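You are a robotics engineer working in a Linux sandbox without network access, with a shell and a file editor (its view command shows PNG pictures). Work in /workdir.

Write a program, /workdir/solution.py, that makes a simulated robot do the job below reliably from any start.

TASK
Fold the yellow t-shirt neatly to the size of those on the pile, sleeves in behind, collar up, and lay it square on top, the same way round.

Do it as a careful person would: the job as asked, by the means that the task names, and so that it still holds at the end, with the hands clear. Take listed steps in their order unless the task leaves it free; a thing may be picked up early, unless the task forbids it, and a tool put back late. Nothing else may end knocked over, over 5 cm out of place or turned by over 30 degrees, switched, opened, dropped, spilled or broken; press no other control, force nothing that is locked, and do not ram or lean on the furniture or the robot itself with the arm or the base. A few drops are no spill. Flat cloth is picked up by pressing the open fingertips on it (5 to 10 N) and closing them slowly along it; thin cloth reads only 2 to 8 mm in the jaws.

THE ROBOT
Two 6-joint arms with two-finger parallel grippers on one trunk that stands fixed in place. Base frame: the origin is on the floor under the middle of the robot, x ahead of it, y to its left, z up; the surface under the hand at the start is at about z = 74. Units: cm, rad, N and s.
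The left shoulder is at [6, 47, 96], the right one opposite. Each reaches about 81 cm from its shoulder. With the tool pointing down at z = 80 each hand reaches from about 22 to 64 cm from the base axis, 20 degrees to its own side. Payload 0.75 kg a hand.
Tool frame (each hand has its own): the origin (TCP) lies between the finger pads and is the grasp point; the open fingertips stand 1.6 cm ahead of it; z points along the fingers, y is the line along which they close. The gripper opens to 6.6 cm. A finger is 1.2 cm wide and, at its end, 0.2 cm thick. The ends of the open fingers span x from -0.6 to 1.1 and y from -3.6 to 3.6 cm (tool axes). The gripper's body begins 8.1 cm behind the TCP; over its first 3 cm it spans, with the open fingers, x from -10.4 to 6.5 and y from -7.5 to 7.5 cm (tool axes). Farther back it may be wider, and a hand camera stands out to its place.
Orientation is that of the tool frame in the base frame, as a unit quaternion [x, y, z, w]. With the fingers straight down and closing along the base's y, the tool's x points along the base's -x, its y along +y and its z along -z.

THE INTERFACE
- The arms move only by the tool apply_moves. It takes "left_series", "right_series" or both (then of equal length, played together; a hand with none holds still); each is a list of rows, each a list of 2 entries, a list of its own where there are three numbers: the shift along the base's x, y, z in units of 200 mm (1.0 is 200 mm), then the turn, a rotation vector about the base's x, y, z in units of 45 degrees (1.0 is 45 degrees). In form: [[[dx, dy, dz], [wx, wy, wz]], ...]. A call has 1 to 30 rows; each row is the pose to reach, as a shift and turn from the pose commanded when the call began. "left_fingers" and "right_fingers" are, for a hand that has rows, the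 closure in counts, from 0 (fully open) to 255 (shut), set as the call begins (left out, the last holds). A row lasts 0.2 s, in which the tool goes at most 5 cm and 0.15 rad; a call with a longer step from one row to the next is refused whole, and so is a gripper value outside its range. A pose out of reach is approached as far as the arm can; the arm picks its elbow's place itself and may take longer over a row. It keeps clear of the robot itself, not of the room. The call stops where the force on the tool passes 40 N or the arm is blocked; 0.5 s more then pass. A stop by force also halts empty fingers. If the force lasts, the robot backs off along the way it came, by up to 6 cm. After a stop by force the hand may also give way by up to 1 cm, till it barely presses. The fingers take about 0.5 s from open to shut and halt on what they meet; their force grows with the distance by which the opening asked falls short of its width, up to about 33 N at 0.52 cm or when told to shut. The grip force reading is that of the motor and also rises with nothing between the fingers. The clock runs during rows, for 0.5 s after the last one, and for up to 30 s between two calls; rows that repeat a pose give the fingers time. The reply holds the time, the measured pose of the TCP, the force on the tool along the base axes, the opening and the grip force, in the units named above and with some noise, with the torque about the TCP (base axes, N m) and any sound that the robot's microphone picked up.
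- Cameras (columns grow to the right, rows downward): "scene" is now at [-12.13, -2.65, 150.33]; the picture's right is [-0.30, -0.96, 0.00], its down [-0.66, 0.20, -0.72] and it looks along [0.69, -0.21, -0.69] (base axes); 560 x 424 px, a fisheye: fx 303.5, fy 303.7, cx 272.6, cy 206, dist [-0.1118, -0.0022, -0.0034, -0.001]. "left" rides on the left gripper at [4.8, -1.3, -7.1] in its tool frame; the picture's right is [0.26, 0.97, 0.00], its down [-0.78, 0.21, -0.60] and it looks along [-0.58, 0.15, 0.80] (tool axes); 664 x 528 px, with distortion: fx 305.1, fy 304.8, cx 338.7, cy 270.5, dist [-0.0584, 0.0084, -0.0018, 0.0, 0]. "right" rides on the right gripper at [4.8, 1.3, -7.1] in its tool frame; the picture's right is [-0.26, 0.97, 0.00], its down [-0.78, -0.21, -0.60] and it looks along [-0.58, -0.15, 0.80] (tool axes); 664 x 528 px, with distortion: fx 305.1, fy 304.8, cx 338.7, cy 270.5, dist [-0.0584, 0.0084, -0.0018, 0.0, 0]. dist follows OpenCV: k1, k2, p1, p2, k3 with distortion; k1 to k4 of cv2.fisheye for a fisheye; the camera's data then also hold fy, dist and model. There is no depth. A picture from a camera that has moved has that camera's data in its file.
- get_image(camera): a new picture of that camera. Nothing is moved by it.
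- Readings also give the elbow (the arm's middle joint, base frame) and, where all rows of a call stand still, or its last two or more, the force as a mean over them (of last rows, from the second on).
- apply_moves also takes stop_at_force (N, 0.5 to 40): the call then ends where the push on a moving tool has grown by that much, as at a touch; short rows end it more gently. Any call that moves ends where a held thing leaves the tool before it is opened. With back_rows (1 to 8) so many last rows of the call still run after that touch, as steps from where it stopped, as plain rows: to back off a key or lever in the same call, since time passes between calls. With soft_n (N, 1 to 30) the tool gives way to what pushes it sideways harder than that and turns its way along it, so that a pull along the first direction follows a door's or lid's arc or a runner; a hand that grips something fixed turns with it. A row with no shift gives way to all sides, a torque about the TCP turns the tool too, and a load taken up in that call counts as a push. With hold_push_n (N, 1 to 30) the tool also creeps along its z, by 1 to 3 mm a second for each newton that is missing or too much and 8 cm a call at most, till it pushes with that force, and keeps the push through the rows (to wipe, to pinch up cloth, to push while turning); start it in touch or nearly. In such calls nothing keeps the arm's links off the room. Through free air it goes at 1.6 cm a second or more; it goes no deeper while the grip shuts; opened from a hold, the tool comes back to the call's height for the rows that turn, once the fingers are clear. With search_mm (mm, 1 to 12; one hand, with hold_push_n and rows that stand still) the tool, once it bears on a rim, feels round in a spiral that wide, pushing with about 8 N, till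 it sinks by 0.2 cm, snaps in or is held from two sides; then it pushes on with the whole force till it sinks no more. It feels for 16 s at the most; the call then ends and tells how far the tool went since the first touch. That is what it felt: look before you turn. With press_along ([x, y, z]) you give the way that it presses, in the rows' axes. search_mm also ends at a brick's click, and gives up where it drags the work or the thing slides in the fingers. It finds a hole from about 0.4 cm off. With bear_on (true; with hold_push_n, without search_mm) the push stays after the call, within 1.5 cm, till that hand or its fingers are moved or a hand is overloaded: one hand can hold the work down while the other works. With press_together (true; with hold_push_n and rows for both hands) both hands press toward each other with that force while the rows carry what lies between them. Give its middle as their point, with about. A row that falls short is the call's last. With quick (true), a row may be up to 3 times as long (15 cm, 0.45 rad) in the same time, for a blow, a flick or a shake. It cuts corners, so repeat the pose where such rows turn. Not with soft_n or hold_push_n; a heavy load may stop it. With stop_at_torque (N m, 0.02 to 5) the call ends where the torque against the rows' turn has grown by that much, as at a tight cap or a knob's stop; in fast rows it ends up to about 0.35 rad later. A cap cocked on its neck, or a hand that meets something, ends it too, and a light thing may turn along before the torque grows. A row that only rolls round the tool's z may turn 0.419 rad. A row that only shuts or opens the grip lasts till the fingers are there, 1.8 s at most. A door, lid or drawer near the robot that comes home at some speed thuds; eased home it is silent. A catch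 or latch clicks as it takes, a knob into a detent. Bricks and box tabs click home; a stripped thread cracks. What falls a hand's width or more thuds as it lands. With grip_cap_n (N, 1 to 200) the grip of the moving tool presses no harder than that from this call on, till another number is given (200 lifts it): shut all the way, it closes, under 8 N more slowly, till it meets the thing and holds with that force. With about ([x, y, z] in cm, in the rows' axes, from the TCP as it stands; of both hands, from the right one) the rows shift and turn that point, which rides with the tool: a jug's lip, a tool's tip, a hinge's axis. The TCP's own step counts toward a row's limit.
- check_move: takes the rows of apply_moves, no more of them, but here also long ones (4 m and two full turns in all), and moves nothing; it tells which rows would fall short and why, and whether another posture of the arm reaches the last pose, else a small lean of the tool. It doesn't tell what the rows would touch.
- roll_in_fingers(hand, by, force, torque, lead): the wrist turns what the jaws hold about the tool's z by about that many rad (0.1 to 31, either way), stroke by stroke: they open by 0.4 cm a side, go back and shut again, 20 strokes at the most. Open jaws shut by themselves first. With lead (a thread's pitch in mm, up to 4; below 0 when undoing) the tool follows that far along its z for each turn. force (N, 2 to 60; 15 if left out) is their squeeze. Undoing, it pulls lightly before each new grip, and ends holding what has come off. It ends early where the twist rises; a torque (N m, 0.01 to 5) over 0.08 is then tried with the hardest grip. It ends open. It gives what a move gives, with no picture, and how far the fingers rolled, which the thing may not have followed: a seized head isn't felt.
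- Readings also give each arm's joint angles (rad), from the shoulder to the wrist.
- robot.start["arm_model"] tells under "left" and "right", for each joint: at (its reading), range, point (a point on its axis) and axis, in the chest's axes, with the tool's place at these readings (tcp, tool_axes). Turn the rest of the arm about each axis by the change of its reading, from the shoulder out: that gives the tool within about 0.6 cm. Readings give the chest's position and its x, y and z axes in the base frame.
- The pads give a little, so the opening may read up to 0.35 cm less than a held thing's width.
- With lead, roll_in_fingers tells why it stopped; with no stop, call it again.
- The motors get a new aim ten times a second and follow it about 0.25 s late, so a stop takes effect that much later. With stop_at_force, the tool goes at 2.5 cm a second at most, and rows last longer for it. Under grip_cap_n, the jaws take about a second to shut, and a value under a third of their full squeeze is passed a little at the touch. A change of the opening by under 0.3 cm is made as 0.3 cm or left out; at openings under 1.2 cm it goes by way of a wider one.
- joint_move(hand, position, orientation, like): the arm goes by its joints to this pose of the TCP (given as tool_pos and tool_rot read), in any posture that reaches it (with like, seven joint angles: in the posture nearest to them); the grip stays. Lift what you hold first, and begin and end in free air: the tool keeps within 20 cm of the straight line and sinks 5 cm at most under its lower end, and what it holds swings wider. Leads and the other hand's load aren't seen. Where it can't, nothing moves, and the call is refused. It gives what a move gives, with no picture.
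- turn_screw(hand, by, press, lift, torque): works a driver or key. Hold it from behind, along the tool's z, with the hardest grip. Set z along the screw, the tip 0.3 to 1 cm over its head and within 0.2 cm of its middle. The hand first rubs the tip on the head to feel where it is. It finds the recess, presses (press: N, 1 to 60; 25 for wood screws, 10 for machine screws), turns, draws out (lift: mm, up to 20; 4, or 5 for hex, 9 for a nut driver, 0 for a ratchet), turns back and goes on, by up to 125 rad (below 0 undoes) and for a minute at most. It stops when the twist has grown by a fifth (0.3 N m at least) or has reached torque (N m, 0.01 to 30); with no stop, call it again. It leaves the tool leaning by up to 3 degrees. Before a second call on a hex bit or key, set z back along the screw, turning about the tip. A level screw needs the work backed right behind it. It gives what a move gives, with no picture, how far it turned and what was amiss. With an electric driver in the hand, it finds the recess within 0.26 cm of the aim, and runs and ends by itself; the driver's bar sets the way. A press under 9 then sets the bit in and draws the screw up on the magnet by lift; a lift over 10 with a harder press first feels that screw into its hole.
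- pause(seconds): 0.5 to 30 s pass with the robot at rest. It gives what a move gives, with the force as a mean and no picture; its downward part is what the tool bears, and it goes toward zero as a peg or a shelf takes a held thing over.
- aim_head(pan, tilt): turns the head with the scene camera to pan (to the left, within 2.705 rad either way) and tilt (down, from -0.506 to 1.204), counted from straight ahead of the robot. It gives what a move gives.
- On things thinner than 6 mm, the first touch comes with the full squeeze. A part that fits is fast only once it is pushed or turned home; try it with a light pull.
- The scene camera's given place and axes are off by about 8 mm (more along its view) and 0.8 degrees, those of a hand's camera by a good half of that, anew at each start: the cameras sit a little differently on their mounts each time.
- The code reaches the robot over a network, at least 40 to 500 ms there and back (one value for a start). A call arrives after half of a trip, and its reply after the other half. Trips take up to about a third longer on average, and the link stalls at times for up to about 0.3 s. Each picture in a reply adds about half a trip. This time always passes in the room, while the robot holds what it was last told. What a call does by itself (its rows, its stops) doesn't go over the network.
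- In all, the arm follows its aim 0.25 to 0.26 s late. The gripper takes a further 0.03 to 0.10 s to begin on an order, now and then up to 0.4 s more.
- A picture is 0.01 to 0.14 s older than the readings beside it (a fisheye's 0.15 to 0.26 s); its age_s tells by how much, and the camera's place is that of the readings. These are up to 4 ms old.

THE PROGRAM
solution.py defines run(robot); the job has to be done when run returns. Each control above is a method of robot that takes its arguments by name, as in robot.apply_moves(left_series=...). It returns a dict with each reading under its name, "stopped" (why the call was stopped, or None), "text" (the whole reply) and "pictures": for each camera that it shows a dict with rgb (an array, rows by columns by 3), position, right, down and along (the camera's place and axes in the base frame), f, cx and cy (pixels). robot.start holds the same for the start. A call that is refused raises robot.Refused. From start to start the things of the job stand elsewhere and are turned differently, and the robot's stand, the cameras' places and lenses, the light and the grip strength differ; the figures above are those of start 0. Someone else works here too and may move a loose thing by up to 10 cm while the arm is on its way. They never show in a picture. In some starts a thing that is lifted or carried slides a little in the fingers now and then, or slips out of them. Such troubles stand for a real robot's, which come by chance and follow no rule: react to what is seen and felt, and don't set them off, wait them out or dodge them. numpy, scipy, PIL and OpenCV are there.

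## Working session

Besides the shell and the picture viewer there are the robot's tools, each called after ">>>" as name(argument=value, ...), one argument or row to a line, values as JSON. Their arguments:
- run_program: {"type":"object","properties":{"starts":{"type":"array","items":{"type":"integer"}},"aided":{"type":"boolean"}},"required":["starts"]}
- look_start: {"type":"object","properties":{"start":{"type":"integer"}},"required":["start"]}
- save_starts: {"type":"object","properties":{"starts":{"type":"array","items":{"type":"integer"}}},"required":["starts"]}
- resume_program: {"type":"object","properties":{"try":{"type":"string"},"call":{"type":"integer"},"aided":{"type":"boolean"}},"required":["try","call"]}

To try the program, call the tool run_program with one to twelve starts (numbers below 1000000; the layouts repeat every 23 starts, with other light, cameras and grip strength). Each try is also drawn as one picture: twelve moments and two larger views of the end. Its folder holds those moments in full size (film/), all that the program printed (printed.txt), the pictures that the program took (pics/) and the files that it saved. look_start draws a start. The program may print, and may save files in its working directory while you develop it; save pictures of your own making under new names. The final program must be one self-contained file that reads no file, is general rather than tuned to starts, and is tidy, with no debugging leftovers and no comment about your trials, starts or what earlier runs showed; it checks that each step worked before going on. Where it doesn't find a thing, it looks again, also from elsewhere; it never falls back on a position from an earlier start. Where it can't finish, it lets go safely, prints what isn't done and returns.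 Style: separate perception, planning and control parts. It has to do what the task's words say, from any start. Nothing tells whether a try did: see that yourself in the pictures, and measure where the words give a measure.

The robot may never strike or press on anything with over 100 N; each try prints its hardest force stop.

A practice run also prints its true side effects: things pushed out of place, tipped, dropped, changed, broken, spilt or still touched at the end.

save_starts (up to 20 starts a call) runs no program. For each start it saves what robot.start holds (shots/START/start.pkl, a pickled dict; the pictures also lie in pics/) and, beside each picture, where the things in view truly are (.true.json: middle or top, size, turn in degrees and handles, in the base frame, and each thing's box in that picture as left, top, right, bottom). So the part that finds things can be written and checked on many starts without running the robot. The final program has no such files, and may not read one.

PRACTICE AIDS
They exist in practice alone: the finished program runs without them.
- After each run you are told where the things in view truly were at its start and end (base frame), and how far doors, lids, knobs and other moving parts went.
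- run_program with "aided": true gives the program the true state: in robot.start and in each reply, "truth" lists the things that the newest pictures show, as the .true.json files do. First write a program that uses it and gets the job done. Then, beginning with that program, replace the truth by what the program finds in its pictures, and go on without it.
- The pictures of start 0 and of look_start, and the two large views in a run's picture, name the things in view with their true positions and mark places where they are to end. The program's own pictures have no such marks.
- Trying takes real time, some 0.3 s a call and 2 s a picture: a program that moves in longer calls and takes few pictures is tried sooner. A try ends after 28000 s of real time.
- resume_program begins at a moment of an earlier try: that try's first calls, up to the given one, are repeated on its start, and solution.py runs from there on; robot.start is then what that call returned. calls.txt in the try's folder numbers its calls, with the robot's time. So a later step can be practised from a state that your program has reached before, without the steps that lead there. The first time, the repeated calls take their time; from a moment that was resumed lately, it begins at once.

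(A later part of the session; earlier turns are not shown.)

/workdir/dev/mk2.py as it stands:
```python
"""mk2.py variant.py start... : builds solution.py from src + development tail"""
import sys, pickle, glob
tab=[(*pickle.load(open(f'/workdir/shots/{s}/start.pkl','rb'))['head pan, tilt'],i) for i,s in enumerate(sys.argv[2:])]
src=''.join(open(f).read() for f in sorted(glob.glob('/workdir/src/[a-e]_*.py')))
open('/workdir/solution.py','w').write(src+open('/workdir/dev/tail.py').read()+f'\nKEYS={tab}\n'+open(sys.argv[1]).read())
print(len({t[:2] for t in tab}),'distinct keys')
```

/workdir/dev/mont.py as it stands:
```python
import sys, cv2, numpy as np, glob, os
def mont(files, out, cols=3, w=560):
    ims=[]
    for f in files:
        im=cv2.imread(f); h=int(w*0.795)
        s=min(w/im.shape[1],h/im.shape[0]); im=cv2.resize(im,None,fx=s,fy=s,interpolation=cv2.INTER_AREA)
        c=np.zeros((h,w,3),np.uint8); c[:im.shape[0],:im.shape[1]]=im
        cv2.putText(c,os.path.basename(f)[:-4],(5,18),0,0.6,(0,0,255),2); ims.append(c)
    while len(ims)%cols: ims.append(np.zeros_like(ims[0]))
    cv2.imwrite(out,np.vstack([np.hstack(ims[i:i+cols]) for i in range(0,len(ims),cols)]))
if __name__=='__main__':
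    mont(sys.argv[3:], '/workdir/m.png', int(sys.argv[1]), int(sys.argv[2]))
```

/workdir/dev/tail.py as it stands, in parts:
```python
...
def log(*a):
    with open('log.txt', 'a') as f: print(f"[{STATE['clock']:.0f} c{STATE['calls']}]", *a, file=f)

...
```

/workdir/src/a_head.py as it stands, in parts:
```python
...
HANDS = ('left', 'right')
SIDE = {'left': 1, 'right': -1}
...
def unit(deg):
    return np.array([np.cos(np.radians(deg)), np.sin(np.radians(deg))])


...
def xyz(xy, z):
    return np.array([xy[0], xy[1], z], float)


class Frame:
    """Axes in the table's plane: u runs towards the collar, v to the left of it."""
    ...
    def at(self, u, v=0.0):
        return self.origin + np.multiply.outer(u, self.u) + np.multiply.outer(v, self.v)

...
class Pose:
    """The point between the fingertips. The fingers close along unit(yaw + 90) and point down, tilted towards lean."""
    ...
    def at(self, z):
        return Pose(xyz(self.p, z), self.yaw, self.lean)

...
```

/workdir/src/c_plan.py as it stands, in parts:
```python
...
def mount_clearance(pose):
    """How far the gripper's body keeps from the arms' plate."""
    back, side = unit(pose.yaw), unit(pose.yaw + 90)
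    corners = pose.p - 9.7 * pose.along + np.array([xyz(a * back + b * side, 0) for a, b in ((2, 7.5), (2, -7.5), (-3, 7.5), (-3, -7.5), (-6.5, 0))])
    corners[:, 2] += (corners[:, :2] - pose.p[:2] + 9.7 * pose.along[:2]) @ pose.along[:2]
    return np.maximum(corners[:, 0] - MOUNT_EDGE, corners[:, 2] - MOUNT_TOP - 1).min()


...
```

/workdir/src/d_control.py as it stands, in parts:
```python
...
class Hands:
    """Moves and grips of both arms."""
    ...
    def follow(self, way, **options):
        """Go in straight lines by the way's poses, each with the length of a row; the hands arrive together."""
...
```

View /workdir/m.png

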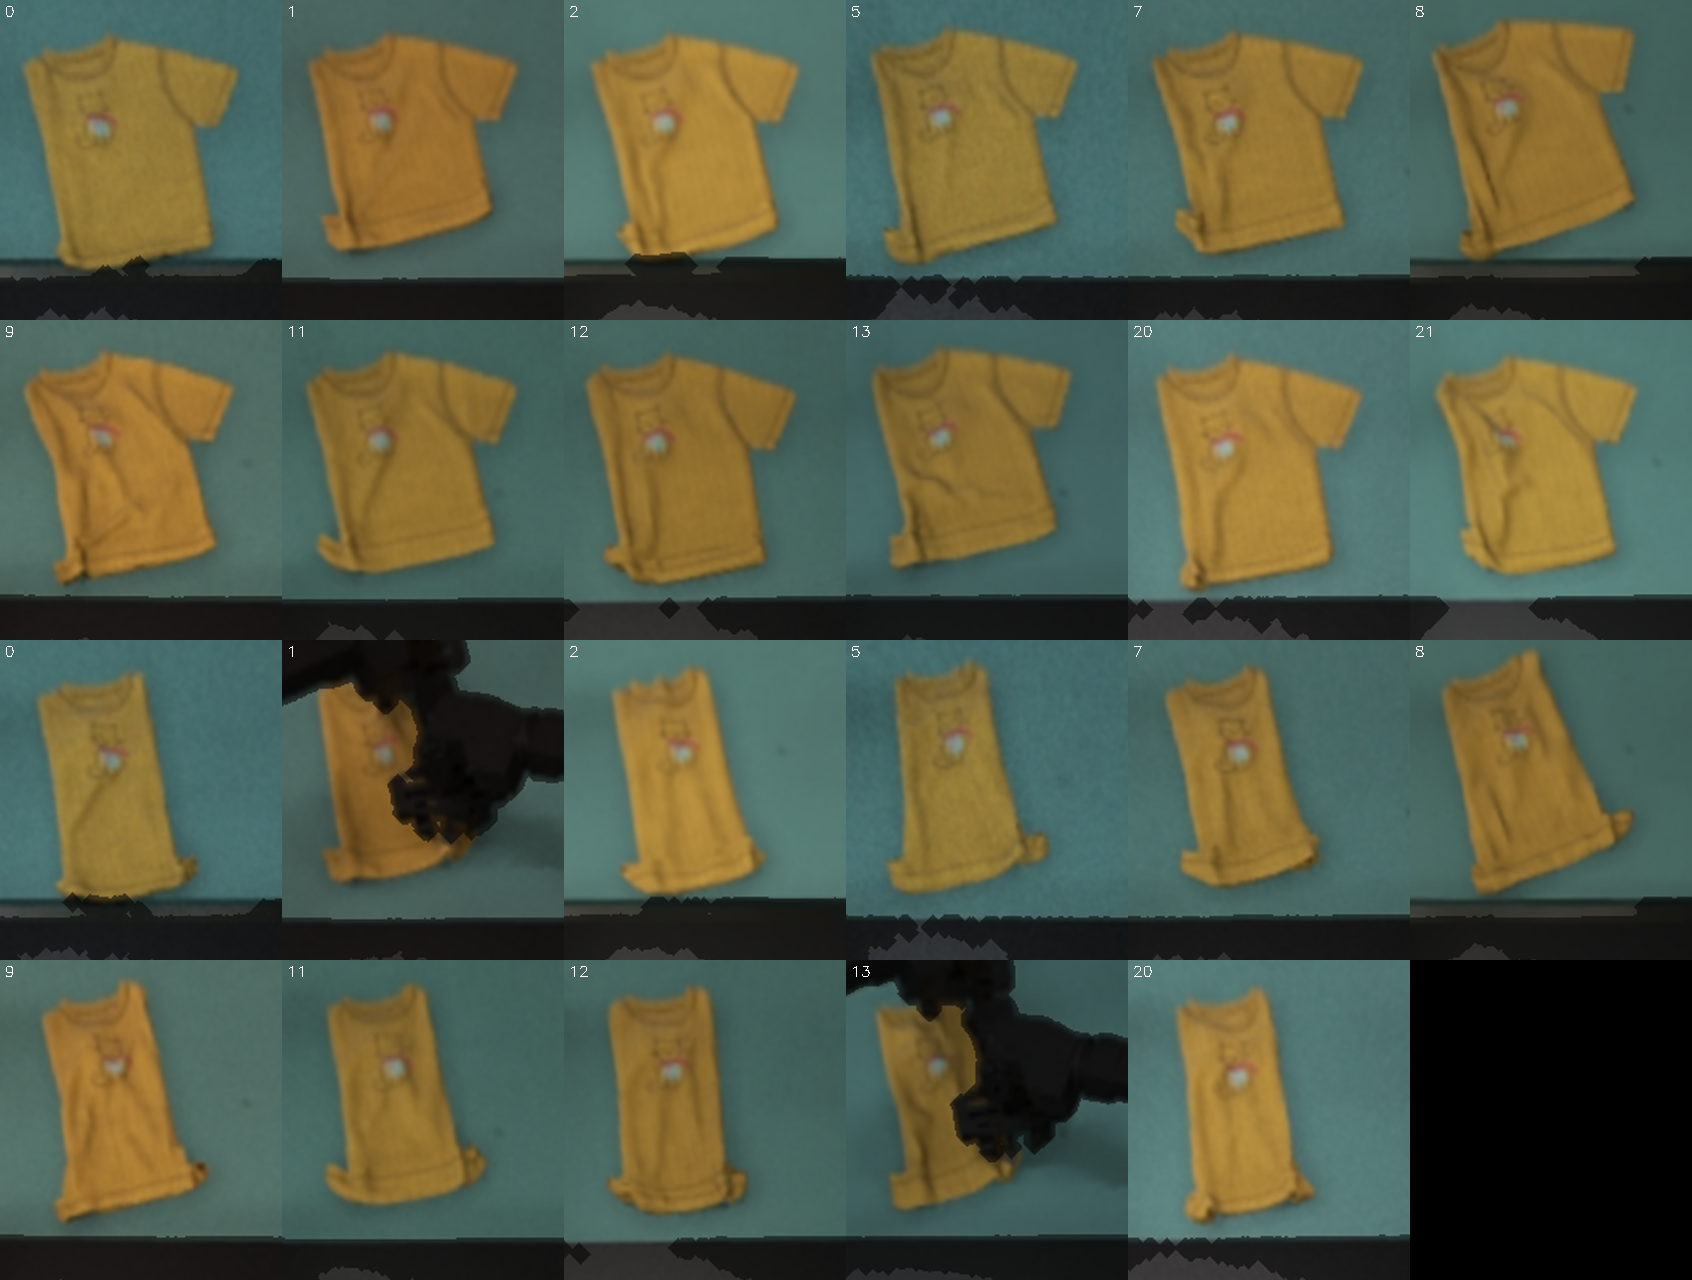

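```bash
cd /workdir; python dev/mont.py 4 460 $(for s in 0 2 5 7 8 9 11 12; do ls runs/021_start$s/pics/*_right.png | tail -1; done); for s in 0 2 5 7 8 9 11 12; do echo "== $s"; grep 'variant\|packet\|outline\|edges' runs/021_start$s/log.txt | cut -c1-200;  grep 'pinch' runs/021_start$s/log.txt | tail -1;  grep 'laid' runs/021_start$s/log.txt | tail -1; done
```

```text
== 0
[0 c0] variant 0 {'HEM_INSET': 2.4, 'TAUT': 0.5, 'HALF_FOLD_GRIP': 4.6, 'CREASE_AT_COLLAR': 8.5, 'CREASE_AT_HEM': 8.0, 'HALF_FOLD_OPENING': 5}
[136 c55] edges [8.5 8.5]
[164 c65] outline [-10.9 -11.8] [10.1 11.5]
[164 c65] packet neck [8.4 0.1] centre [-1.7  0.1] corners [  5.4  11.1 -10.2   7.8  -9.8  -8.3   9.   -7.5] top 81.5 pile moved [-0.1 -0.4  0.4]
[146 c59] pinch True l [40.3 16.9 74.8] e[0. 0. 0.] y-81 l35 w0.56 | r [41.8  8.7 74.1] e[0. 0. 0.] y-80 l36 w0.7
[157 c61] laid l [ 32.3 -14.5  78.9] e[ 0.4  0.6 -0.8] y-82 l34 w0.56 | r [ 33.2 -24.5  80.3] e[-0.1 -0.   0.6] y-81 l35 w0.45
== 2
[0 c0] variant 2 {'HEM_INSET': 2.4, 'TAUT': 1.3, 'HALF_FOLD_GRIP': 4.6, 'CREASE_AT_COLLAR': 8.5, 'CREASE_AT_HEM': 8.0, 'HALF_FOLD_OPENING': 6.2}
[110 c52] edges [7.7 8.1]
[140 c66] outline [-12.7 -11.7] [10.1 12.5]
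[140 c66] packet neck [ 4.9 -0.3] centre [-0.6 -0.8] corners [  8.4   9.   -9.5   7.8  -2.  -13.5  11.   -3.3] top 82.9 pile moved [-1.8  1.7  8.1]
[124 c60] pinch True l [43.3 16.1 75.1] e[ 0.  0. -0.] y-77 l36 w0.68 | r [45.2  7.6 74.7] e[0. 0. 0.] y-87 l37 w0.34
[134 c62] laid l [ 31.7 -13.2  80.1] e[1.1 0.3 0.4] y-80 l35 w0.73 | r [ 32.1 -22.9  80.4] e[-0.2 -0.1  0.7] y-80 l35 w0.34
== 5
[0 c0] variant 3 {'HEM_INSET': 4.8, 'TAUT': 1.3, 'HALF_FOLD_GRIP': 4.6, 'CREASE_AT_COLLAR': 8.0, 'CREASE_AT_HEM': 8.0, 'HALF_FOLD_OPENING': 5}
[150 c63] edges [8.2 8. ]
[177 c73] outline [-12.9 -13.1] [ 8.2 11.7]
[177 c73] packet neck [8.  1.6] centre [-1.  -0.2] corners [ 6.8 10.7 -8.8  8.1 -8.2 -9.7  8.8 -5.7] top 82.0 pile moved [-2.3  0.2  5.6]
[159 c67] pinch True l [42.9 17.2 75.1] e[0. 0. 0.] y-86 l35 w0.54 | r [43.5  8.7 74.6] e[0. 0. 0.] y-86 l38 w0.48
[170 c69] laid l [ 29.7 -12.7  79.6] e[ 0.5  0.2 -0. ] y-83 l34 w0.54 | r [ 30.5 -22.3  80.4] e[ 0.1 -0.1  0.7] y-82 l35 w0.44
== 7
[0 c0] variant 4 {'HEM_INSET': 2.4, 'TAUT': 0.5, 'HALF_FOLD_GRIP': 5.4, 'CREASE_AT_COLLAR': 8.0, 'CREASE_AT_HEM': 8.0, 'HALF_FOLD_OPENING': 5}
[155 c70] edges [8.2 7.9]
[180 c80] outline [-10.2 -11.7] [8.9 9.9]
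[180 c80] packet neck [ 7.3 -2. ] centre [-1.4 -0.7] corners [ -9.2   8.1 -10.   -8.3   6.6 -10.5   6.3   9.2] top 81.8 pile moved [-0.3 -0.  -0.6]
[164 c74] pinch True l [40.8 17.4 74.8] e[0. 0. 0.] y-77 l35 w0.62 | r [43.3  7.6 74.4] e[0. 0. 0.] y-77 l40 w0.52
[174 c76] laid l [ 25.3 -13.6  79.2] e[ 0.6  0.3 -0.4] y-92 l34 w0.55 | r [ 24.  -24.9  80.5] e[-0.2 -0.1  0.8] y-92 l34 w0.52
== 8
[0 c0] variant 5 {'HEM_INSET': 4.8, 'TAUT': 0.5, 'HALF_FOLD_GRIP': 5.4, 'CREASE_AT_COLLAR': 8.0, 'CREASE_AT_HEM': 8.0, 'HALF_FOLD_OPENING': 6.2}
[172 c79] edges [9.8 8.6]
[198 c89] outline [-13.  -11.2] [ 8.9 11.7]
[198 c89] packet neck [ 7.6 -0.6] centre [-0.7 -0.3] corners [ 12.2   6.7  -7.2  10.   -8.7  -9.4   6.1 -12.4] top 81.5 pile moved [-2.   0.7  7.5]
[181 c83] pinch True l [43.9 17.6 75.1] e[0. 0. 0.] y-69 l36 w0.74 | r [47.9  7.9 75.2] e[0. 0. 0.] y-94 l43 w0.66
[191 c85] laid l [ 34.5 -15.8  79.9] e[0.6 0.4 0.3] y-82 l35 w0.74 | r [ 35.  -27.   80.2] e[-0.5 -0.   0.6] y-82 l35 w0.62
== 9
[0 c0] variant 6 {'HEM_INSET': 2.4, 'TAUT': 1.3, 'HALF_FOLD_GRIP': 5.4, 'CREASE_AT_COLLAR': 8.5, 'CREASE_AT_HEM': 8.0, 'HALF_FOLD_OPENING': 6.2}
[146 c63] edges [8.1 8.4]
[172 c73] outline [-10.2 -11. ] [ 9.8 12.4]
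[172 c73] packet neck [ 6.6 -0.2] centre [-1.3  0.2] corners [ -9.3   9.   -9.1  -8.3   8.1 -10.8   8.7   9.9] top 81.4 pile moved [-0.3 -0.2  1. ]
[154 c67] pinch True l [42.8 17.2 74.9] e[0. 0. 0.] y-78 l35 w0.64 | r [45.   7.3 74.4] e[0. 0. 0.] y-83 l40 w0.68
[165 c69] laid l [ 25.3 -12.2  79.2] e[ 0.7  0.4 -0.4] y-92 l34 w0.52 | r [ 24.1 -23.7  80.4] e[-0.1 -0.2  0.8] y-92 l34 w0.68
== 11
[0 c0] variant 7 {'HEM_INSET': 4.8, 'TAUT': 1.3, 'HALF_FOLD_GRIP': 5.4, 'CREASE_AT_COLLAR': 8.5, 'CREASE_AT_HEM': 8.0, 'HALF_FOLD_OPENING': 5}
[129 c63] edges [8.3 8.3]
[152 c73] outline [-10.8 -10. ] [ 9.7 12.5]
[152 c73] packet neck [8.2 0.3] centre [-0.9  0.4] corners [ 5.2 12.3 -8.6  8.1 -9.7 -8.4  8.3 -8.2] top 81.6 pile moved [-0.9  0.3  3.4]
[136 c67] pinch True l [41.2 17.2 74.9] e[0. 0. 0.] y-80 l35 w0.47 | r [42.7  7.2 74.8] e[0. 0. 0.] y-80 l36 w0.5
[146 c69] laid l [ 24.5 -11.8  79.5] e[ 0.3  0.4 -0.1] y-84 l34 w0.47 | r [ 25.3 -23.5  80.4] e[-0.2 -0.4  0.7] y-84 l35 w0.5
== 12
[0 c0] variant 8 {'HEM_INSET': 2.4, 'TAUT': 0.5, 'HALF_FOLD_GRIP': 4.6, 'CREASE_AT_COLLAR': 8.5, 'CREASE_AT_HEM': 8.0, 'HALF_FOLD_OPENING': 5}
[118 c56] edges [8. 8.]
[142 c66] outline [-10.9 -12.1] [11.1 11.4]
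[142 c66] packet neck [9.2 1.1] centre [0.5 0.2] corners [  6.7  10.3  -9.5   7.1  -4.5  -8.4   8.4 -10.7] top 81.9 pile moved [-0.6 -0.   0.1]
[126 c60] pinch True l [41.5 17.7 75. ] e[0. 0. 0.] y-84 l35 w0.5 | r [42.6  9.  73.7] e[0. 0. 0.] y-84 l38 w0.25
[136 c62] laid l [ 26.4 -13.8  79.4] e[ 0.1  0.4 -0.3] y-84 l34 w0.47 | r [ 27.  -23.4  80.6] e[-0.2  0.1  1. ] y-84 l35 w0.23
```

View /workdir/m.png

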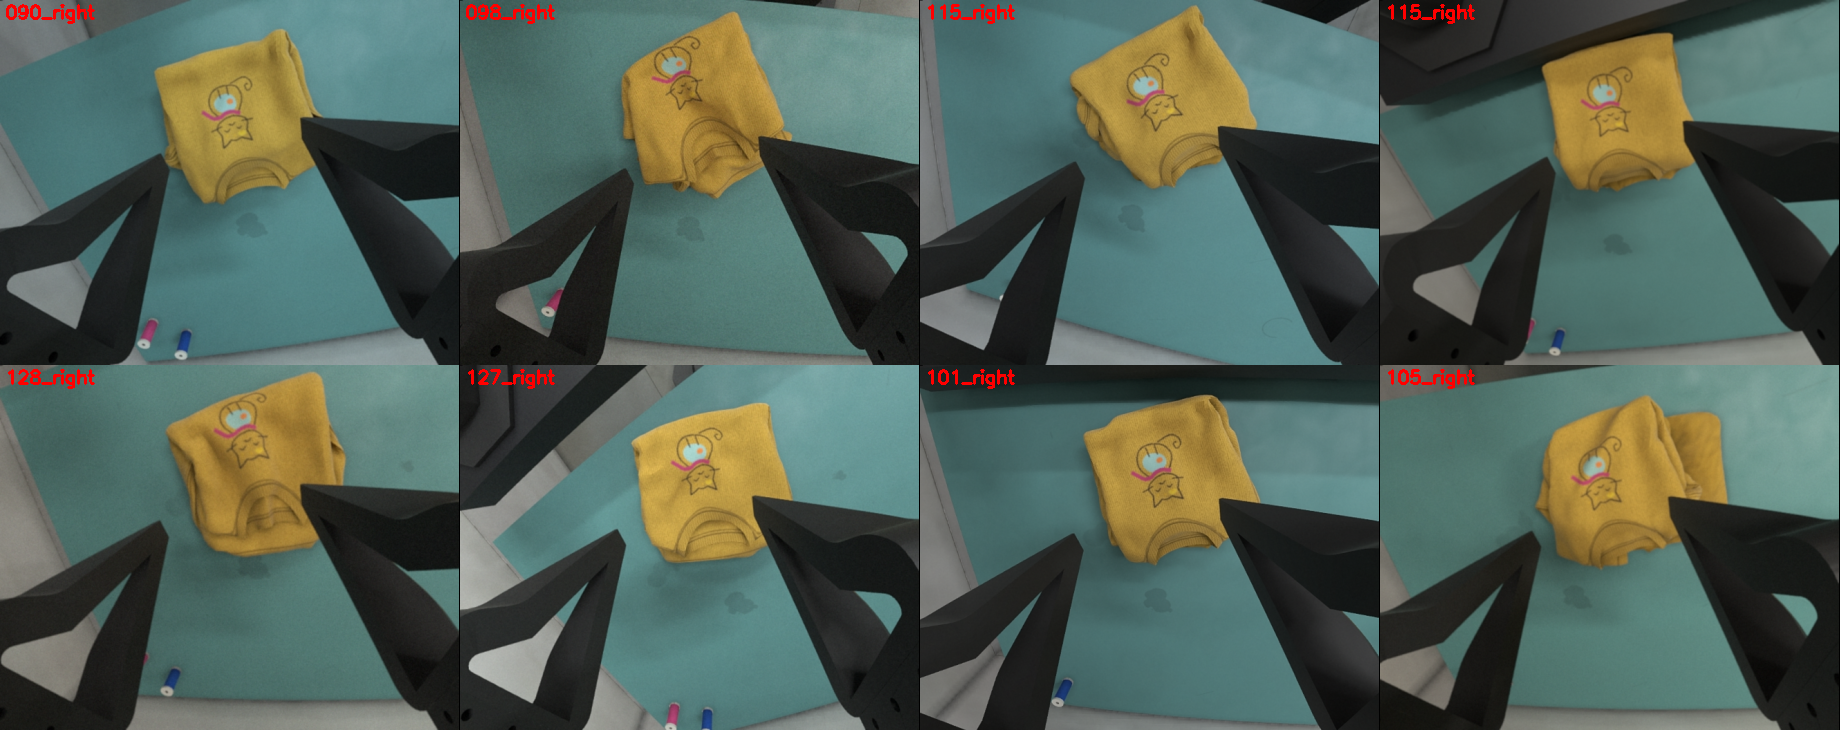

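```bash
cd /workdir; sed -n 66,84p runs/021_start20/calls.txt | cut -c1-260; ls runs/021_start20/pics | tail -8; head -30 dev/e6.py; cat dev/ops.py; ls runs | sed 's/_start.*//' | uniq -c | tr '\n' ' '
```

```text
66 134.9 s apply_moves
67 140.1 s apply_moves
68 141.3 s apply_moves
69 141.4 s get_image
70 145.9 s apply_moves
71 145.9 s get_image
72 147.4 s apply_moves
73 149.2 s apply_moves
74 150.4 s apply_moves
75 151.2 s apply_moves
76 152.5 s apply_moves
77 154.3 s apply_moves
78 155.5 s apply_moves
79 156.4 s apply_moves
80 157.8 s apply_moves
81 159.6 s apply_moves
82 160.6 s apply_moves
83 164.6 s apply_moves
84 164.6 s get_image
076_scene.json
076_scene.png
081_scene.json
081_scene.png
083_scene.json
083_scene.png
098_scene.json
098_scene.png
def probe(robot, b):
    h = 'left'; a = b.arm[h]
    for yaw, lean in ((0, (0, 0)), (0, (15, 0)), (0, (30, 0)), (0, (-15, 0)), (-45, (0, 0)), (-45, (14, -14)), (-90, (0, 0)), (-90, (0, -25)), (-135, (0, 0)), (-180, (0, 0)), (90, (0, 0)), (-90, (30, 0))):
        lo, hi, why = 12, 36, ''
        for _ in range(5):
            x = (lo + hi) / 2; rows = []
            for pose in (Pose([36, 10, 90], attitude(yaw / 2, lean)), Pose([36, 10, 85], attitude(yaw, lean)), Pose([36, 10, 74.3], attitude(yaw, lean)), Pose([x, 10, 74.3], attitude(yaw, lean))):
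                rows.append([((pose.tcp - a.command[0]) / 20).tolist(), ((pose.r * a.command[1].inv()).as_rotvec() / (np.pi / 4)).tolist()])
            t = robot.check_move(left_series=rows)['text']
            if 'every row' in t: hi = x
            else: lo = x; why = t
        log(yaw, lean, hi, why[:150])


def tuck(b, pts, inward, H, op=5, lean=0, out=0.0, pics=True):
    """pts: hand -> xy on the crease"""
    yaw = wrap(2 * (bearing(inward) - 90)) / 2
    base = {h: b.reachable(h, xyz(p, TABLE), yaw, along=yaw) for h, p in pts.items()}
    pinch(b, base, op, pics=False)
    at = lambda h, k, dz=0, o=0, l=0: Pose(xyz(pts[h] + inward * (H[h] * k - o), TABLE + H[h] * k + dz), Rot.from_rotvec(np.radians(l) * np.array([inward[1], -inward[0], 0])) * base[h].r)
    b.through({h: [at(h, 0.1, 1), at(h, 1, 0.5)] for h in pts}, step=2.2); b.show('up')
    b.through({h: [at(h, 0.5, 0, 1, lean / 2), at(h, 0, 0.8, out, lean)] for h in pts}, step=1.8); b.show('down')
    b.play({h: [b.arm[h].goal] for h in pts}, width={h: 2.5 for h in pts})
    b.through({h: [b.arm[h].goal.moved(*(-inward * 2.5), 0), b.arm[h].goal.moved(*(-inward * 3.5), 6)] for h in pts}, step=2.2)


def run(robot):
    b = Rig(robot); v = key(robot, KEYS); log('variant', v)
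    robot.aim_head(pan=0.0, tilt=0.9)
    if v == 0: return probe(robot, b)


def pinch(b, poses, opening=5, force=7, pics=True, level=TABLE):
    hs = list(poses)
    b.through({h: [b.arm[h].goal.at(max(82, b.arm[h].goal.p[2])), p.at(level + 8), p.at(level + 0.6)] for h, p in poses.items()}, step=[4.5, 4.5, 2.5], width={h: opening for h in hs}); b.show('above', hs)
    b.play({h: [poses[h].at(b.arm[h].goal.p[2])] * 5 for h in hs}, hold_push_n=force); b.show('press', hs)
    b.play({h: [b.arm[h].goal] * 6 for h in hs}, width={h: 0 for h in hs}, hold_push_n=force, grip_cap_n=30); b.show('closed', hs)
    if pics:
        for h in hs: b.pic(h)


def park(b, pic=True):
    b.through({h: [b.arm[h].goal.at(max(84, b.arm[h].goal.p[2])), Pose([32, s * 36, 98], attitude(-s * 20))] for h, s in (('left', 1), ('right', -1))}, width={h: FULL for h in HANDS})
    if pic: b.pic('scene')


def key(robot, table):
    pan = robot.start['head pan, tilt']
    return min(table, key=lambda e: abs(e[0] - pan[0]) + abs(e[1] - pan[1]))[2]


def truth(robot):
    t = robot.get_image(camera='scene')['truth']
    shirt = [x for x in t if x['name'] == 'yellow t-shirt'][0]
    pile = max([x for x in t if x['name'] != 'yellow t-shirt'], key=lambda x: x['centre'][2])
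    return shirt, pile


def xyz(p, z): return np.array([p[0], p[1], z])
      1 002       1 004       3 005       3 006       6 009       1 010       9 011      12 012      12 013       1 014       1 015       1 016       1 017      12 018      12 019       8 020      12 021 
```

View /workdir/runs/021_start20/film.png

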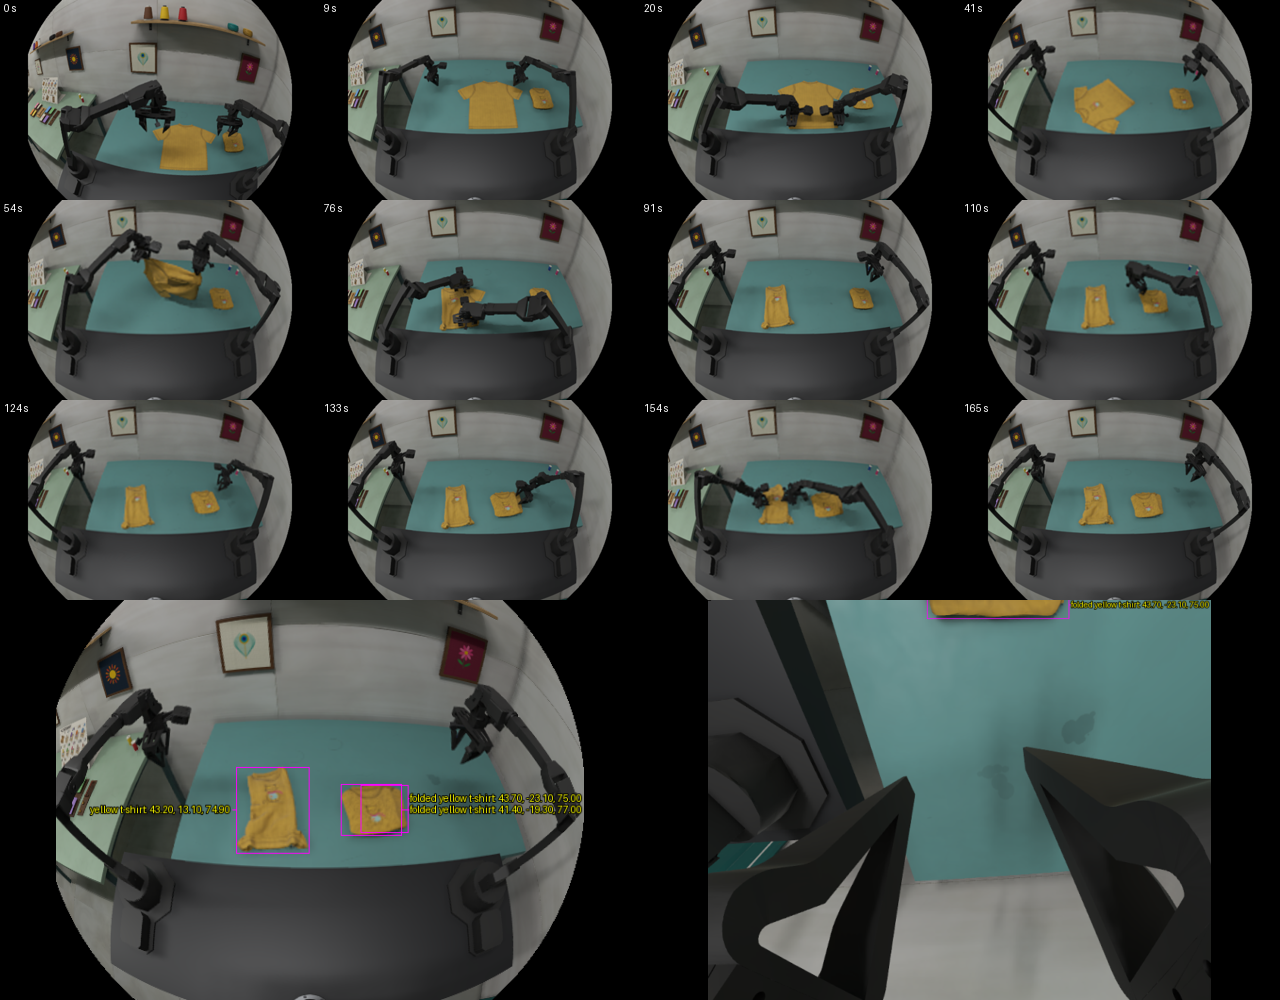

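```bash
cd /workdir; ls runs/021_start20/film; python - <<'EOF'
import cv2,glob,numpy as np
ims=[]
for f in ['runs/021_start20/pics/081_scene.png','runs/021_start20/pics/083_scene.png','runs/021_start20/pics/098_scene.png']:
    im=cv2.imread(f)[140:290,150:350]; ims.append(cv2.resize(np.clip(im*1.5,0,255).astype(np.uint8),None,fx=3,fy=3,interpolation=cv2.INTER_CUBIC))
cv2.imwrite('m.png',np.hstack(ims))
EOF
```

```text
00_0s.png
01_9s.png
02_20s.png
03_41s.png
04_54s.png
05_76s.png
06_91s.png
07_110s.png
08_124s.png
09_133s.png
10_154s.png
11_165s.png
```

View /workdir/m.png

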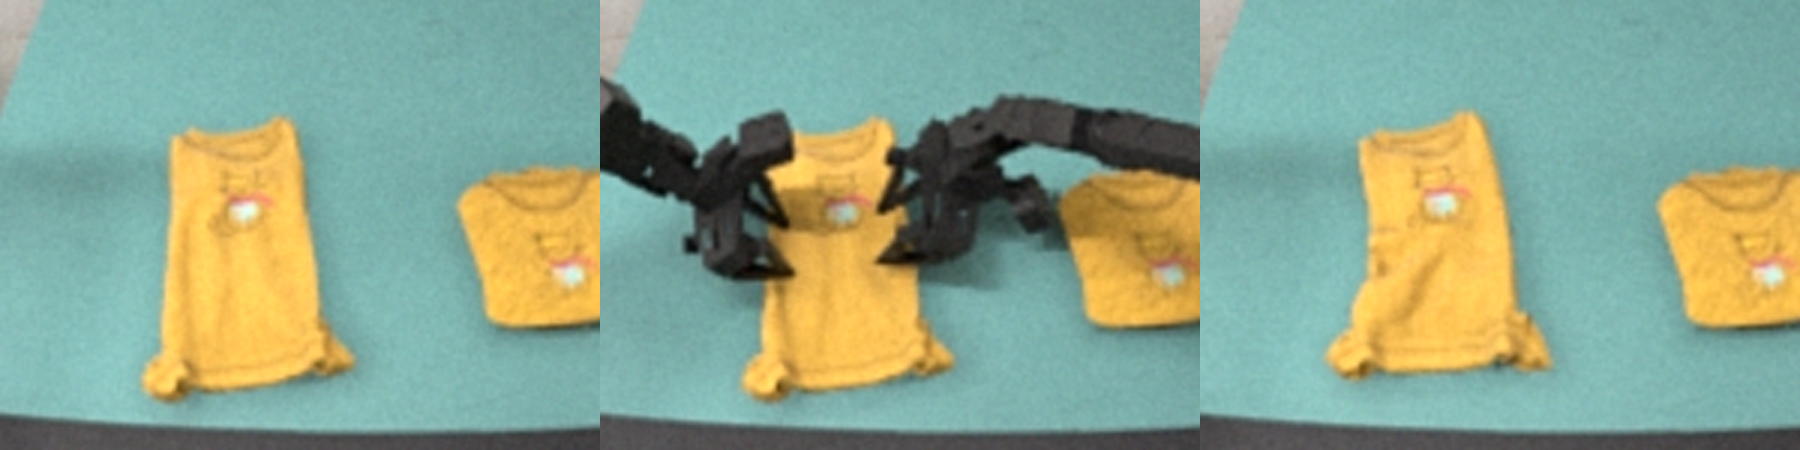

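```bash
cd /workdir; for s in 5 8 12; do echo "== $s"; grep 'push\|pile\|STOP' runs/021_start$s/log.txt | grep -v packet | tail -n +2 | sed 's/^\[[0-9]* c[0-9]*\] //; s/true //g; s/  */ /g' | cut -c1-90 | awk '{printf "%s%s", $0, (/^push/ ? " -> " : "\n")}'; done
```

```text
== 5
pile (39.3,-26.1,30) [-0.1 -0.4 0.2] [ 0.3 -1. -2.8]
push way 90 len 10.4 drift 6 turn -21 aside 2.7 depth 9.5 -> pile (37.0,-20.5,21) [-0.1 -0.4 -0.3] [ 0.5 -0.5 -2.3]
push way -90 len 8.3 drift 0 turn -4 aside 0.9 depth 9.5 -> pile (38.4,-24.4,15) [-0.2 -0.3 0.6] [ 0.5 -0.2 -0.4]
push way 90 len 8.0 drift 0 turn -7 aside 1.5 depth 9.1 -> pile (37.6,-19.6,10) [ 0.1 -0.3 -0.7] [ 0.7 -0.2 -1.7]
push way 90 len 3.1 drift 0 turn -1 aside 0.8 depth 9.2 -> pile (37.4,-16.6,8) [ 0.1 -0.3 -0.6] [ 0.7 -0.2 -1.6]
pile (37.4,-16.6,7) [ 0.1 -0.3 -0.4] [ 0.7 -0.2 -1.4]
push way -90 len 10.0 drift -4 turn 21 aside -3.0 depth 9.5 -> pile (38.0,-23.0,10) [-2.2 0.6 8.3] [-1.5 1.2 7.3]
push way -90 len 11.5 drift 4 turn 13 aside -2.6 depth 9.2 -> pile (40.8,-30.4,15) [-2.5 0.8 9. ] [-1.7 1.2 8. ]
push way 90 len 9.0 drift 0 turn 10 aside -1.9 depth 9.5 -> pile (39.4,-25.5,21) [-2.4 0.3 8.2] [-1.9 0.1 7.2]
push way -90 len 8.3 drift 0 turn 4 aside -0.8 depth 10.0 -> pile (41.2,-29.1,21) [-2.4 0. 10.6] [-2. -0.3 9.6]
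push way 90 len 4.0 drift 1 turn 7 aside -3.0 depth 9.2 -> pile (39.3,-25.5,30) [-2.4 0.1 9.6] [-2.3 -0.6 8.6]
pile (39.3,-25.6,30) [-2.4 0.1 9.6] [-2.3 -0.5 8.6]
== 8
pile (49.6,-26.2,7) [0.1 0.5 0.1] [ 0.8 0.1 -2.9]
push way -90 len 12.1 drift -10 turn 6 aside 0.8 depth 9.5 -> pile (49.8,-33.7,8) [ 0.1 0.4 -1.7] [ 0.9 0.3 -3.7]
push way -90 len 7.9 drift -10 turn 3 aside 0.9 depth 9.9 -> pile (50.2,-38.4,10) [ 0. 0.7 -0.7] [ 0.9 1. -1.7]
push way 90 len 25.4 drift 22 turn -1 aside -3.5 depth 9.5 -> pile (46.7,-28.9,11) [ 0. 0.4 -1.1] [ 0.8 0.8 -2.1]
push way -90 len 7.1 drift -6 turn 2 aside 0.4 depth 9.9 -> pile (47.3,-33.3,12) [ 0.1 0.5 -0.6] [ 0.8 0.8 -2.6]
push way 90 len 19.5 drift 21 turn -3 aside -3.2 depth 8.4 -> pile (43.6,-22.7,9) [ 0.1 0.1 -2.2] [ 0.8 0.6 -2.2]
push way -90 len 7.8 drift -7 turn 2 aside 0.7 depth 10.2 -> pile (44.1,-27.0,11) [ 0.1 0.2 -2.6] [ 0.8 0.5 -2.6]
push way 90 len 12.5 drift 24 turn -2 aside -3.6 depth 8.6 -> pile (42.3,-20.4,10) [ 0.1 0.2 -1.7] [ 0.9 0.6 -1.7]
pile (42.3,-20.4,8) [ 0.1 0.2 -0.5] [ 0.9 0.6 -0.5]
push way -90 len 6.4 drift 0 turn 0 aside -0.0 depth 9.5 -> pile (42.3,-25.9,-2) [-1.9 0.8 7.3] [-1.1 1.2 5.3]
push way 0 len 7.6 drift -0 turn 8 aside -1.7 depth 10.5 -> pile (48.8,-27.2,-7) [-2. 0.9 6.7] [-1.7 1.6 5.7]
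push way -90 len 7.8 drift 13 turn 10 aside -4.3 depth 11.0 -> pile (48.4,-31.9,-3) [-1.2 0.8 8.1] [-0.9 1.7 7.1]
push way 90 len 6.1 drift -8 turn 8 aside -1.1 depth 9.5 -> pile (49.5,-29.5,2) [-1.7 1. 5.9] [-1.6 1.2 3.9]
push way 90 len 3.7 drift -0 turn 3 aside -1.5 depth 8.3 -> pile (49.4,-25.7,6) [-1.6 0.9 4.9] [-1.5 1. 2.9]
pile (49.4,-25.4,8) [-1.7 0.8 3.3] [-1.5 0.8 1.3]
== 12
pile (35.6,-45.7,0) [-0.5 -0.2 -0.3] [ 0.1 -0.8 -3.3]
push way 90 len 27.7 drift 0 turn 0 aside -0.0 depth 9.5 -> pile (34.8,-34.0,6) [-0.5 -0.1 -0.4] [ 0.2 -0.5 -3.4]
push way 90 len 16.0 drift -2 turn -2 aside 0.5 depth 9.2 -> pile (34.5,-24.6,6) [-0.4 -0.1 -1.1] [ 0.2 -0.4 -3.1]
push way 90 len 6.6 drift 0 turn 0 aside -0.0 depth 9.0 -> pile (34.5,-20.5,6) [-0.5 -0.1 -0.6] [ 0.2 -0.4 -2.6]
push way 90 len 2.5 drift 0 turn 0 aside -0.0 depth 9.2 -> pile (34.4,-18.1,6) [-0.4 -0. -1.2] [ 0.2 -0.4 -3.2]
pile (34.4,-18.0,6) [-0.3 -0.1 -0.9] [ 0.2 -0.4 -2.9]
push way -90 len 27.3 drift -1 turn -4 aside 0.3 depth 9.5 -> pile (36.0,-29.9,-1) [-1.1 0.9 5. ] [-0.8 4.4 6. ]
push way -90 len 15.4 drift 0 turn 0 aside -0.0 depth 9.5 -> pile (36.6,-37.0,5) [-0.5 -0.1 -0.5] [-0.2 9.9 1.5]
push way -90 len 9.1 drift -6 turn -3 aside 1.5 depth 8.0 -> STOP stopped in row 3 (right hand): the force on the tool passed its limit at 46 N (the re
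pile (36.7,-37.0,4) [-0.5 -0.1 -1.2] [-0.2 10. 0.8]
push way -90 len 9.1 drift -7 turn -3 aside 1.7 depth 7.3 -> STOP stopped in row 5 (right hand): the force on the tool passed its limit at 40 N (the re
pile (36.9,-37.0,1) [-0.5 -0.1 1.9] [-0.6 10. 3.9]
push way -90 len 9.1 drift -5 turn -2 aside 1.2 depth 6.6 -> STOP stopped in row 5 (right hand): the force on the tool passed its limit at 40 N (the re
pile (37.1,-37.2,0) [-0.3 -0.1 2.6] [-0.6 10.1 5.6]
push way -90 len 9.0 drift -6 turn -2 aside 1.3 depth 5.9 -> STOP stopped in row 6 (right hand): the force on the tool passed its limit at 40 N (the re
pile (37.5,-37.7,1) [-0.1 -0.1 2.4] [-0.5 10.2 6.4]
push way -90 len 8.5 drift -9 turn -2 aside 1.9 depth 7.4 -> pile (39.1,-43.3,3) [-0.1 0.3 4.8] [-0.4 10.9 6.8]
push way 90 len 8.7 drift 7 turn -2 aside -0.6 depth 9.5 -> pile (35.9,-31.2,-1) [ 1.8 -6.7 11.7] [1.5 0.8 9.7]
pile (37.8,-38.4,8) [-0.1 0.7 2.7] [0.7 8. 0.7]
```

```bash
cd /workdir/dev; cat > w4.py <<'EOF'
USE_TRUTH = False
def variant(v): return {}
def check(hands, stages):
    kw = {}
    for h in stages[0]:
        p0, r0 = hands.arms[h].command
        kw[h + '_series'] = [[((s[h].tcp - p0) / 20).tolist(), ((s[h].rotation * r0.inv()).as_rotvec() / (np.pi / 4)).tolist()] for s in stages]
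    t = hands.robot.check_move(**kw)['text']
    return 'every row' in t, t
def bisect(test, lo, hi, n=5):
    why = ''
    for _ in range(n):
        x = (lo + hi) / 2; ok, t = test(x)
        if ok: hi = x
        else: lo, why = x, t
    return round(hi, 1), why[-110:]
def run(robot):
    hands = Hands(robot)
    log('hand length', hands.arms['left'].hand_length, hands.arms['left'].shoulder)
    def pair(c, half, z, ll, lr, yr=90, hd=10):
        f = Frame(c, hd)
        return {'left': Pose(xyz(f.at(0, half), z), hd - 90, -ll * f.v), 'right': Pose(xyz(f.at(0, -half), z), hd + yr, lr * f.v)}
    hands.follow([(pair((38, 5), 12, 90, 30, 30), 4.5)], opening=0)
    for ll, lr in ((35, 35), (30, 40), (40, 40), (45, 45), (35, 45), (55, 25), (70, 20), (55, 35), (70, 35)):
        log('mirror', ll, lr, *bisect(lambda half: check(hands, [pair((38, 5), 12, 85, ll, lr), pair((38, 5), half, 85, ll, lr)]), 1, 9))
    hands.follow([({'left': Pose([36, 15, 88], 0), 'right': Pose([36, -15, 88], 0)}, 4.5)], opening=4)
    for yaw, lean in ((0, 0), (0, 10), (0, 20), (0, 30), (-45, 0), (-45, 20), (45, 0), (45, 20)):
        def pose(x, z): return {'left': Pose([x, 12, z], yaw, -lean * unit(yaw))}
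        log('mount', yaw, lean, *bisect(lambda x: check(hands, [pose(34, 85), pose(34, 74.3), pose(x, 74.3)]), 14, 30), mount_clearance(pose(20, 74.3)['left']))
    for half in (13, 11):
        log('pair', half, check(hands, [{h: Pose([30, SIDE[h] * half, 80], 0) for h in HANDS}])[0], check(hands, [{h: Pose([30, SIDE[h] * half, 80], SIDE[h] * 45) for h in HANDS}])[0])
EOF
python mk2.py w4.py 0
```

```text
1 distinct keys
```

>>> run_program(
  starts=[0],
  aided=true,
)

```text
start 0: the program ran to its end; ended at 50 s after 91 calls; force stops 0; side effects: none; picture: runs/022_start0/film.png
truly, at the start (base frame, cm): yellow t-shirt middle [50.6, -11.0, 74.2], its own corners (two of the hem, then the upper outer ends) [[30.1, -26.1, 74.2], [30.1, 4.1, 74.3], [60.7, 12.0, 74.3], [60.7, -34.0, 74.3]], the middle of its top edge [68.6, -11.0, 74.2], 100% lying open; folded yellow t-shirt middle [45.3, -44.9, 77.0], turned -90.0 degrees; folded yellow t-shirt middle [45.9, -45.5, 75.0], turned -93.0 degrees
truly, at the end (base frame, cm): yellow t-shirt middle [50.6, -11.0, 74.2], its own corners (two of the hem, then the upper outer ends) [[30.1, -26.1, 74.2], [30.1, 4.1, 74.3], [60.7, 12.0, 74.3], [60.7, -34.0, 74.3]], the middle of its top edge [68.6, -11.0, 74.2], 100% lying open; folded yellow t-shirt middle [45.3, -44.9, 77.0], turned -90.0 degrees; folded yellow t-shirt middle [45.9, -45.5, 75.0], turned -93.0 degrees
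```

```bash
cd /workdir; cut -c1-200 runs/022_start0/log.txt
```

```text
[0 c0] hand length 19.9721355893655 [ 6. 47. 96.]
[0 c0] mirror 35 35 1.2 
[0 c0] mirror 30 40 1.2 
[0 c0] mirror 40 40 1.2 
[0 c0] mirror 45 45 1.2 
[0 c0] mirror 35 45 1.2 
[0 c0] mirror 55 25 1.2 
[0 c0] mirror 70 20 1.2 
[0 c0] mirror 55 35 1.2 
[0 c0] mirror 70 35 1.2 
[0 c0] mount 0 0 20.5 reaches the last pose from here; it does with the tool turned by [-0.192, 0.192, 0.0] rad about the base axes) -0.29999999999999716
[0 c0] mount 0 10 19.5 aches the last pose from here; it does with the tool turned by [-0.192, 0.192, 0.017] rad about the base axes) 0.6813483590229197
[0 c0] mount 0 20 18.0 rm would meet the robot's body; short by 0.8 cm and 0.0 rad; no clear posture reaches the last pose from here) 1.3381493531776982
[0 c0] mount 0 30 18.0 rm would meet the robot's body; short by 0.5 cm and 0.0 rad; no clear posture reaches the last pose from here) 1.6504464166143151
[0 c0] mount -45 0 23.0 reaches the last pose from here; it does with the tool turned by [-0.192, 0.192, 0.0] rad about the base axes) -0.29999999999999716
[0 c0] mount -45 20 21.0 aches the last pose from here; it does with the tool turned by [-0.175, 0.175, 0.087] rad about the base axes) 0.14107885154031408
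[0 c0] mount 45 0 23.0 reaches the last pose from here; it does with the tool turned by [-0.192, 0.192, 0.0] rad about the base axes) -0.29999999999999716
[0 c0] mount 45 20 21.0 reaches the last pose from here; it does with the tool turned by [-0.192, 0.175, 0.0] rad about the base axes) 0.14107885154031408
[0 c0] pair 13 True True
[0 c0] pair 11 True True
```

```bash
cd /workdir/dev; cat > w4.py <<'EOF'
USE_TRUTH = False
def variant(v): return {}
def run(robot):
    hands = Hands(robot)
    def pair(c, half, z, ll, lr, yr=90, hd=10):
        f = Frame(c, hd)
        return {'left': Pose(xyz(f.at(0, half), z), hd - 90, -ll * f.v), 'right': Pose(xyz(f.at(0, -half), z), hd + yr, lr * f.v)}
    for ll, lr in ((35, 35), (30, 40), (42, 42), (35, 45), (55, 25), (70, 20), (55, 35)):
        hands.follow([(pair((38, 5), 11, 88, ll, lr), 4.5)], opening=5)
        for half in (6.5, 5.5, 4.8, 4.2, 3.6):
            if hands.follow([(pair((38, 5), half, 88, ll, lr), 1.5)]): break
        log('mirror', ll, lr, half, np.linalg.norm(hands.arms['left'].pose.p - hands.arms['right'].pose.p))
        if ll == 42: robot.get_image(camera='scene')
EOF
python mk2.py w4.py 0
```

```text
1 distinct keys
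```

>>> run_program(
  starts=[0],
  aided=true,
)

```text
start 0: the program ran to its end; ended at 60 s after 43 calls; force stops 0; side effects: none; picture: runs/023_start0/film.png
truly, at the start (base frame, cm): yellow t-shirt middle [50.6, -11.0, 74.2], its own corners (two of the hem, then the upper outer ends) [[30.1, -26.1, 74.2], [30.1, 4.1, 74.3], [60.7, 12.0, 74.3], [60.7, -34.0, 74.3]], the middle of its top edge [68.6, -11.0, 74.2], 100% lying open; folded yellow t-shirt middle [45.3, -44.9, 77.0], turned -90.0 degrees; folded yellow t-shirt middle [45.9, -45.5, 75.0], turned -93.0 degrees
truly, at the end (base frame, cm): yellow t-shirt middle [50.6, -11.0, 74.2], its own corners (two of the hem, then the upper outer ends) [[30.1, -26.1, 74.2], [30.1, 4.1, 74.3], [60.7, 12.0, 74.3], [60.7, -34.0, 74.3]], the middle of its top edge [68.6, -11.0, 74.2], 100% lying open
```

```bash
cd /workdir; cut -c1-130 runs/023_start0/log.txt
```

```text
[0 c0] mirror 35 35 3.6 7.125872444242179
[0 c0] mirror 30 40 3.6 7.12420719463906
[0 c0] mirror 42 42 3.6 7.225553359557476
[0 c0] mirror 35 45 3.6 7.333304152037344
[0 c0] mirror 55 25 3.6 7.231484136714023
[0 c0] mirror 70 20 3.6 7.258624886381617
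[0 c0] mirror 55 35 3.6 7.13318147437266
```

```bash
cd /workdir; python - <<'EOF'
import cv2,glob,numpy as np
fs=sorted(glob.glob('runs/023_start0/film/*.png')); print(fs)
ims=[cv2.imread(f) for f in (fs[2],fs[4],fs[9])]; print(ims[0].shape)
h,w=ims[0].shape[:2]
cv2.imwrite('m.png',np.hstack([cv2.resize(np.clip(im[int(h*.2):int(h*.7),int(w*.25):int(w*.7)]*1.6,0,255).astype(np.uint8),(500,420),interpolation=cv2.INTER_CUBIC) for im in ims]))
EOF
```

```text
['runs/023_start0/film/00_0s.png', 'runs/023_start0/film/01_6s.png', 'runs/023_start0/film/02_12s.png', 'runs/023_start0/film/03_17s.png', 'runs/023_start0/film/04_23s.png', 'runs/023_start0/film/05_27s.png', 'runs/023_start0/film/06_33s.png', 'runs/023_start0/film/07_38s.png', 'runs/023_start0/film/08_45s.png', 'runs/023_start0/film/09_50s.png', 'runs/023_start0/film/10_56s.png', 'runs/023_start0/film/11_60s.png']
(400, 640, 3)
```

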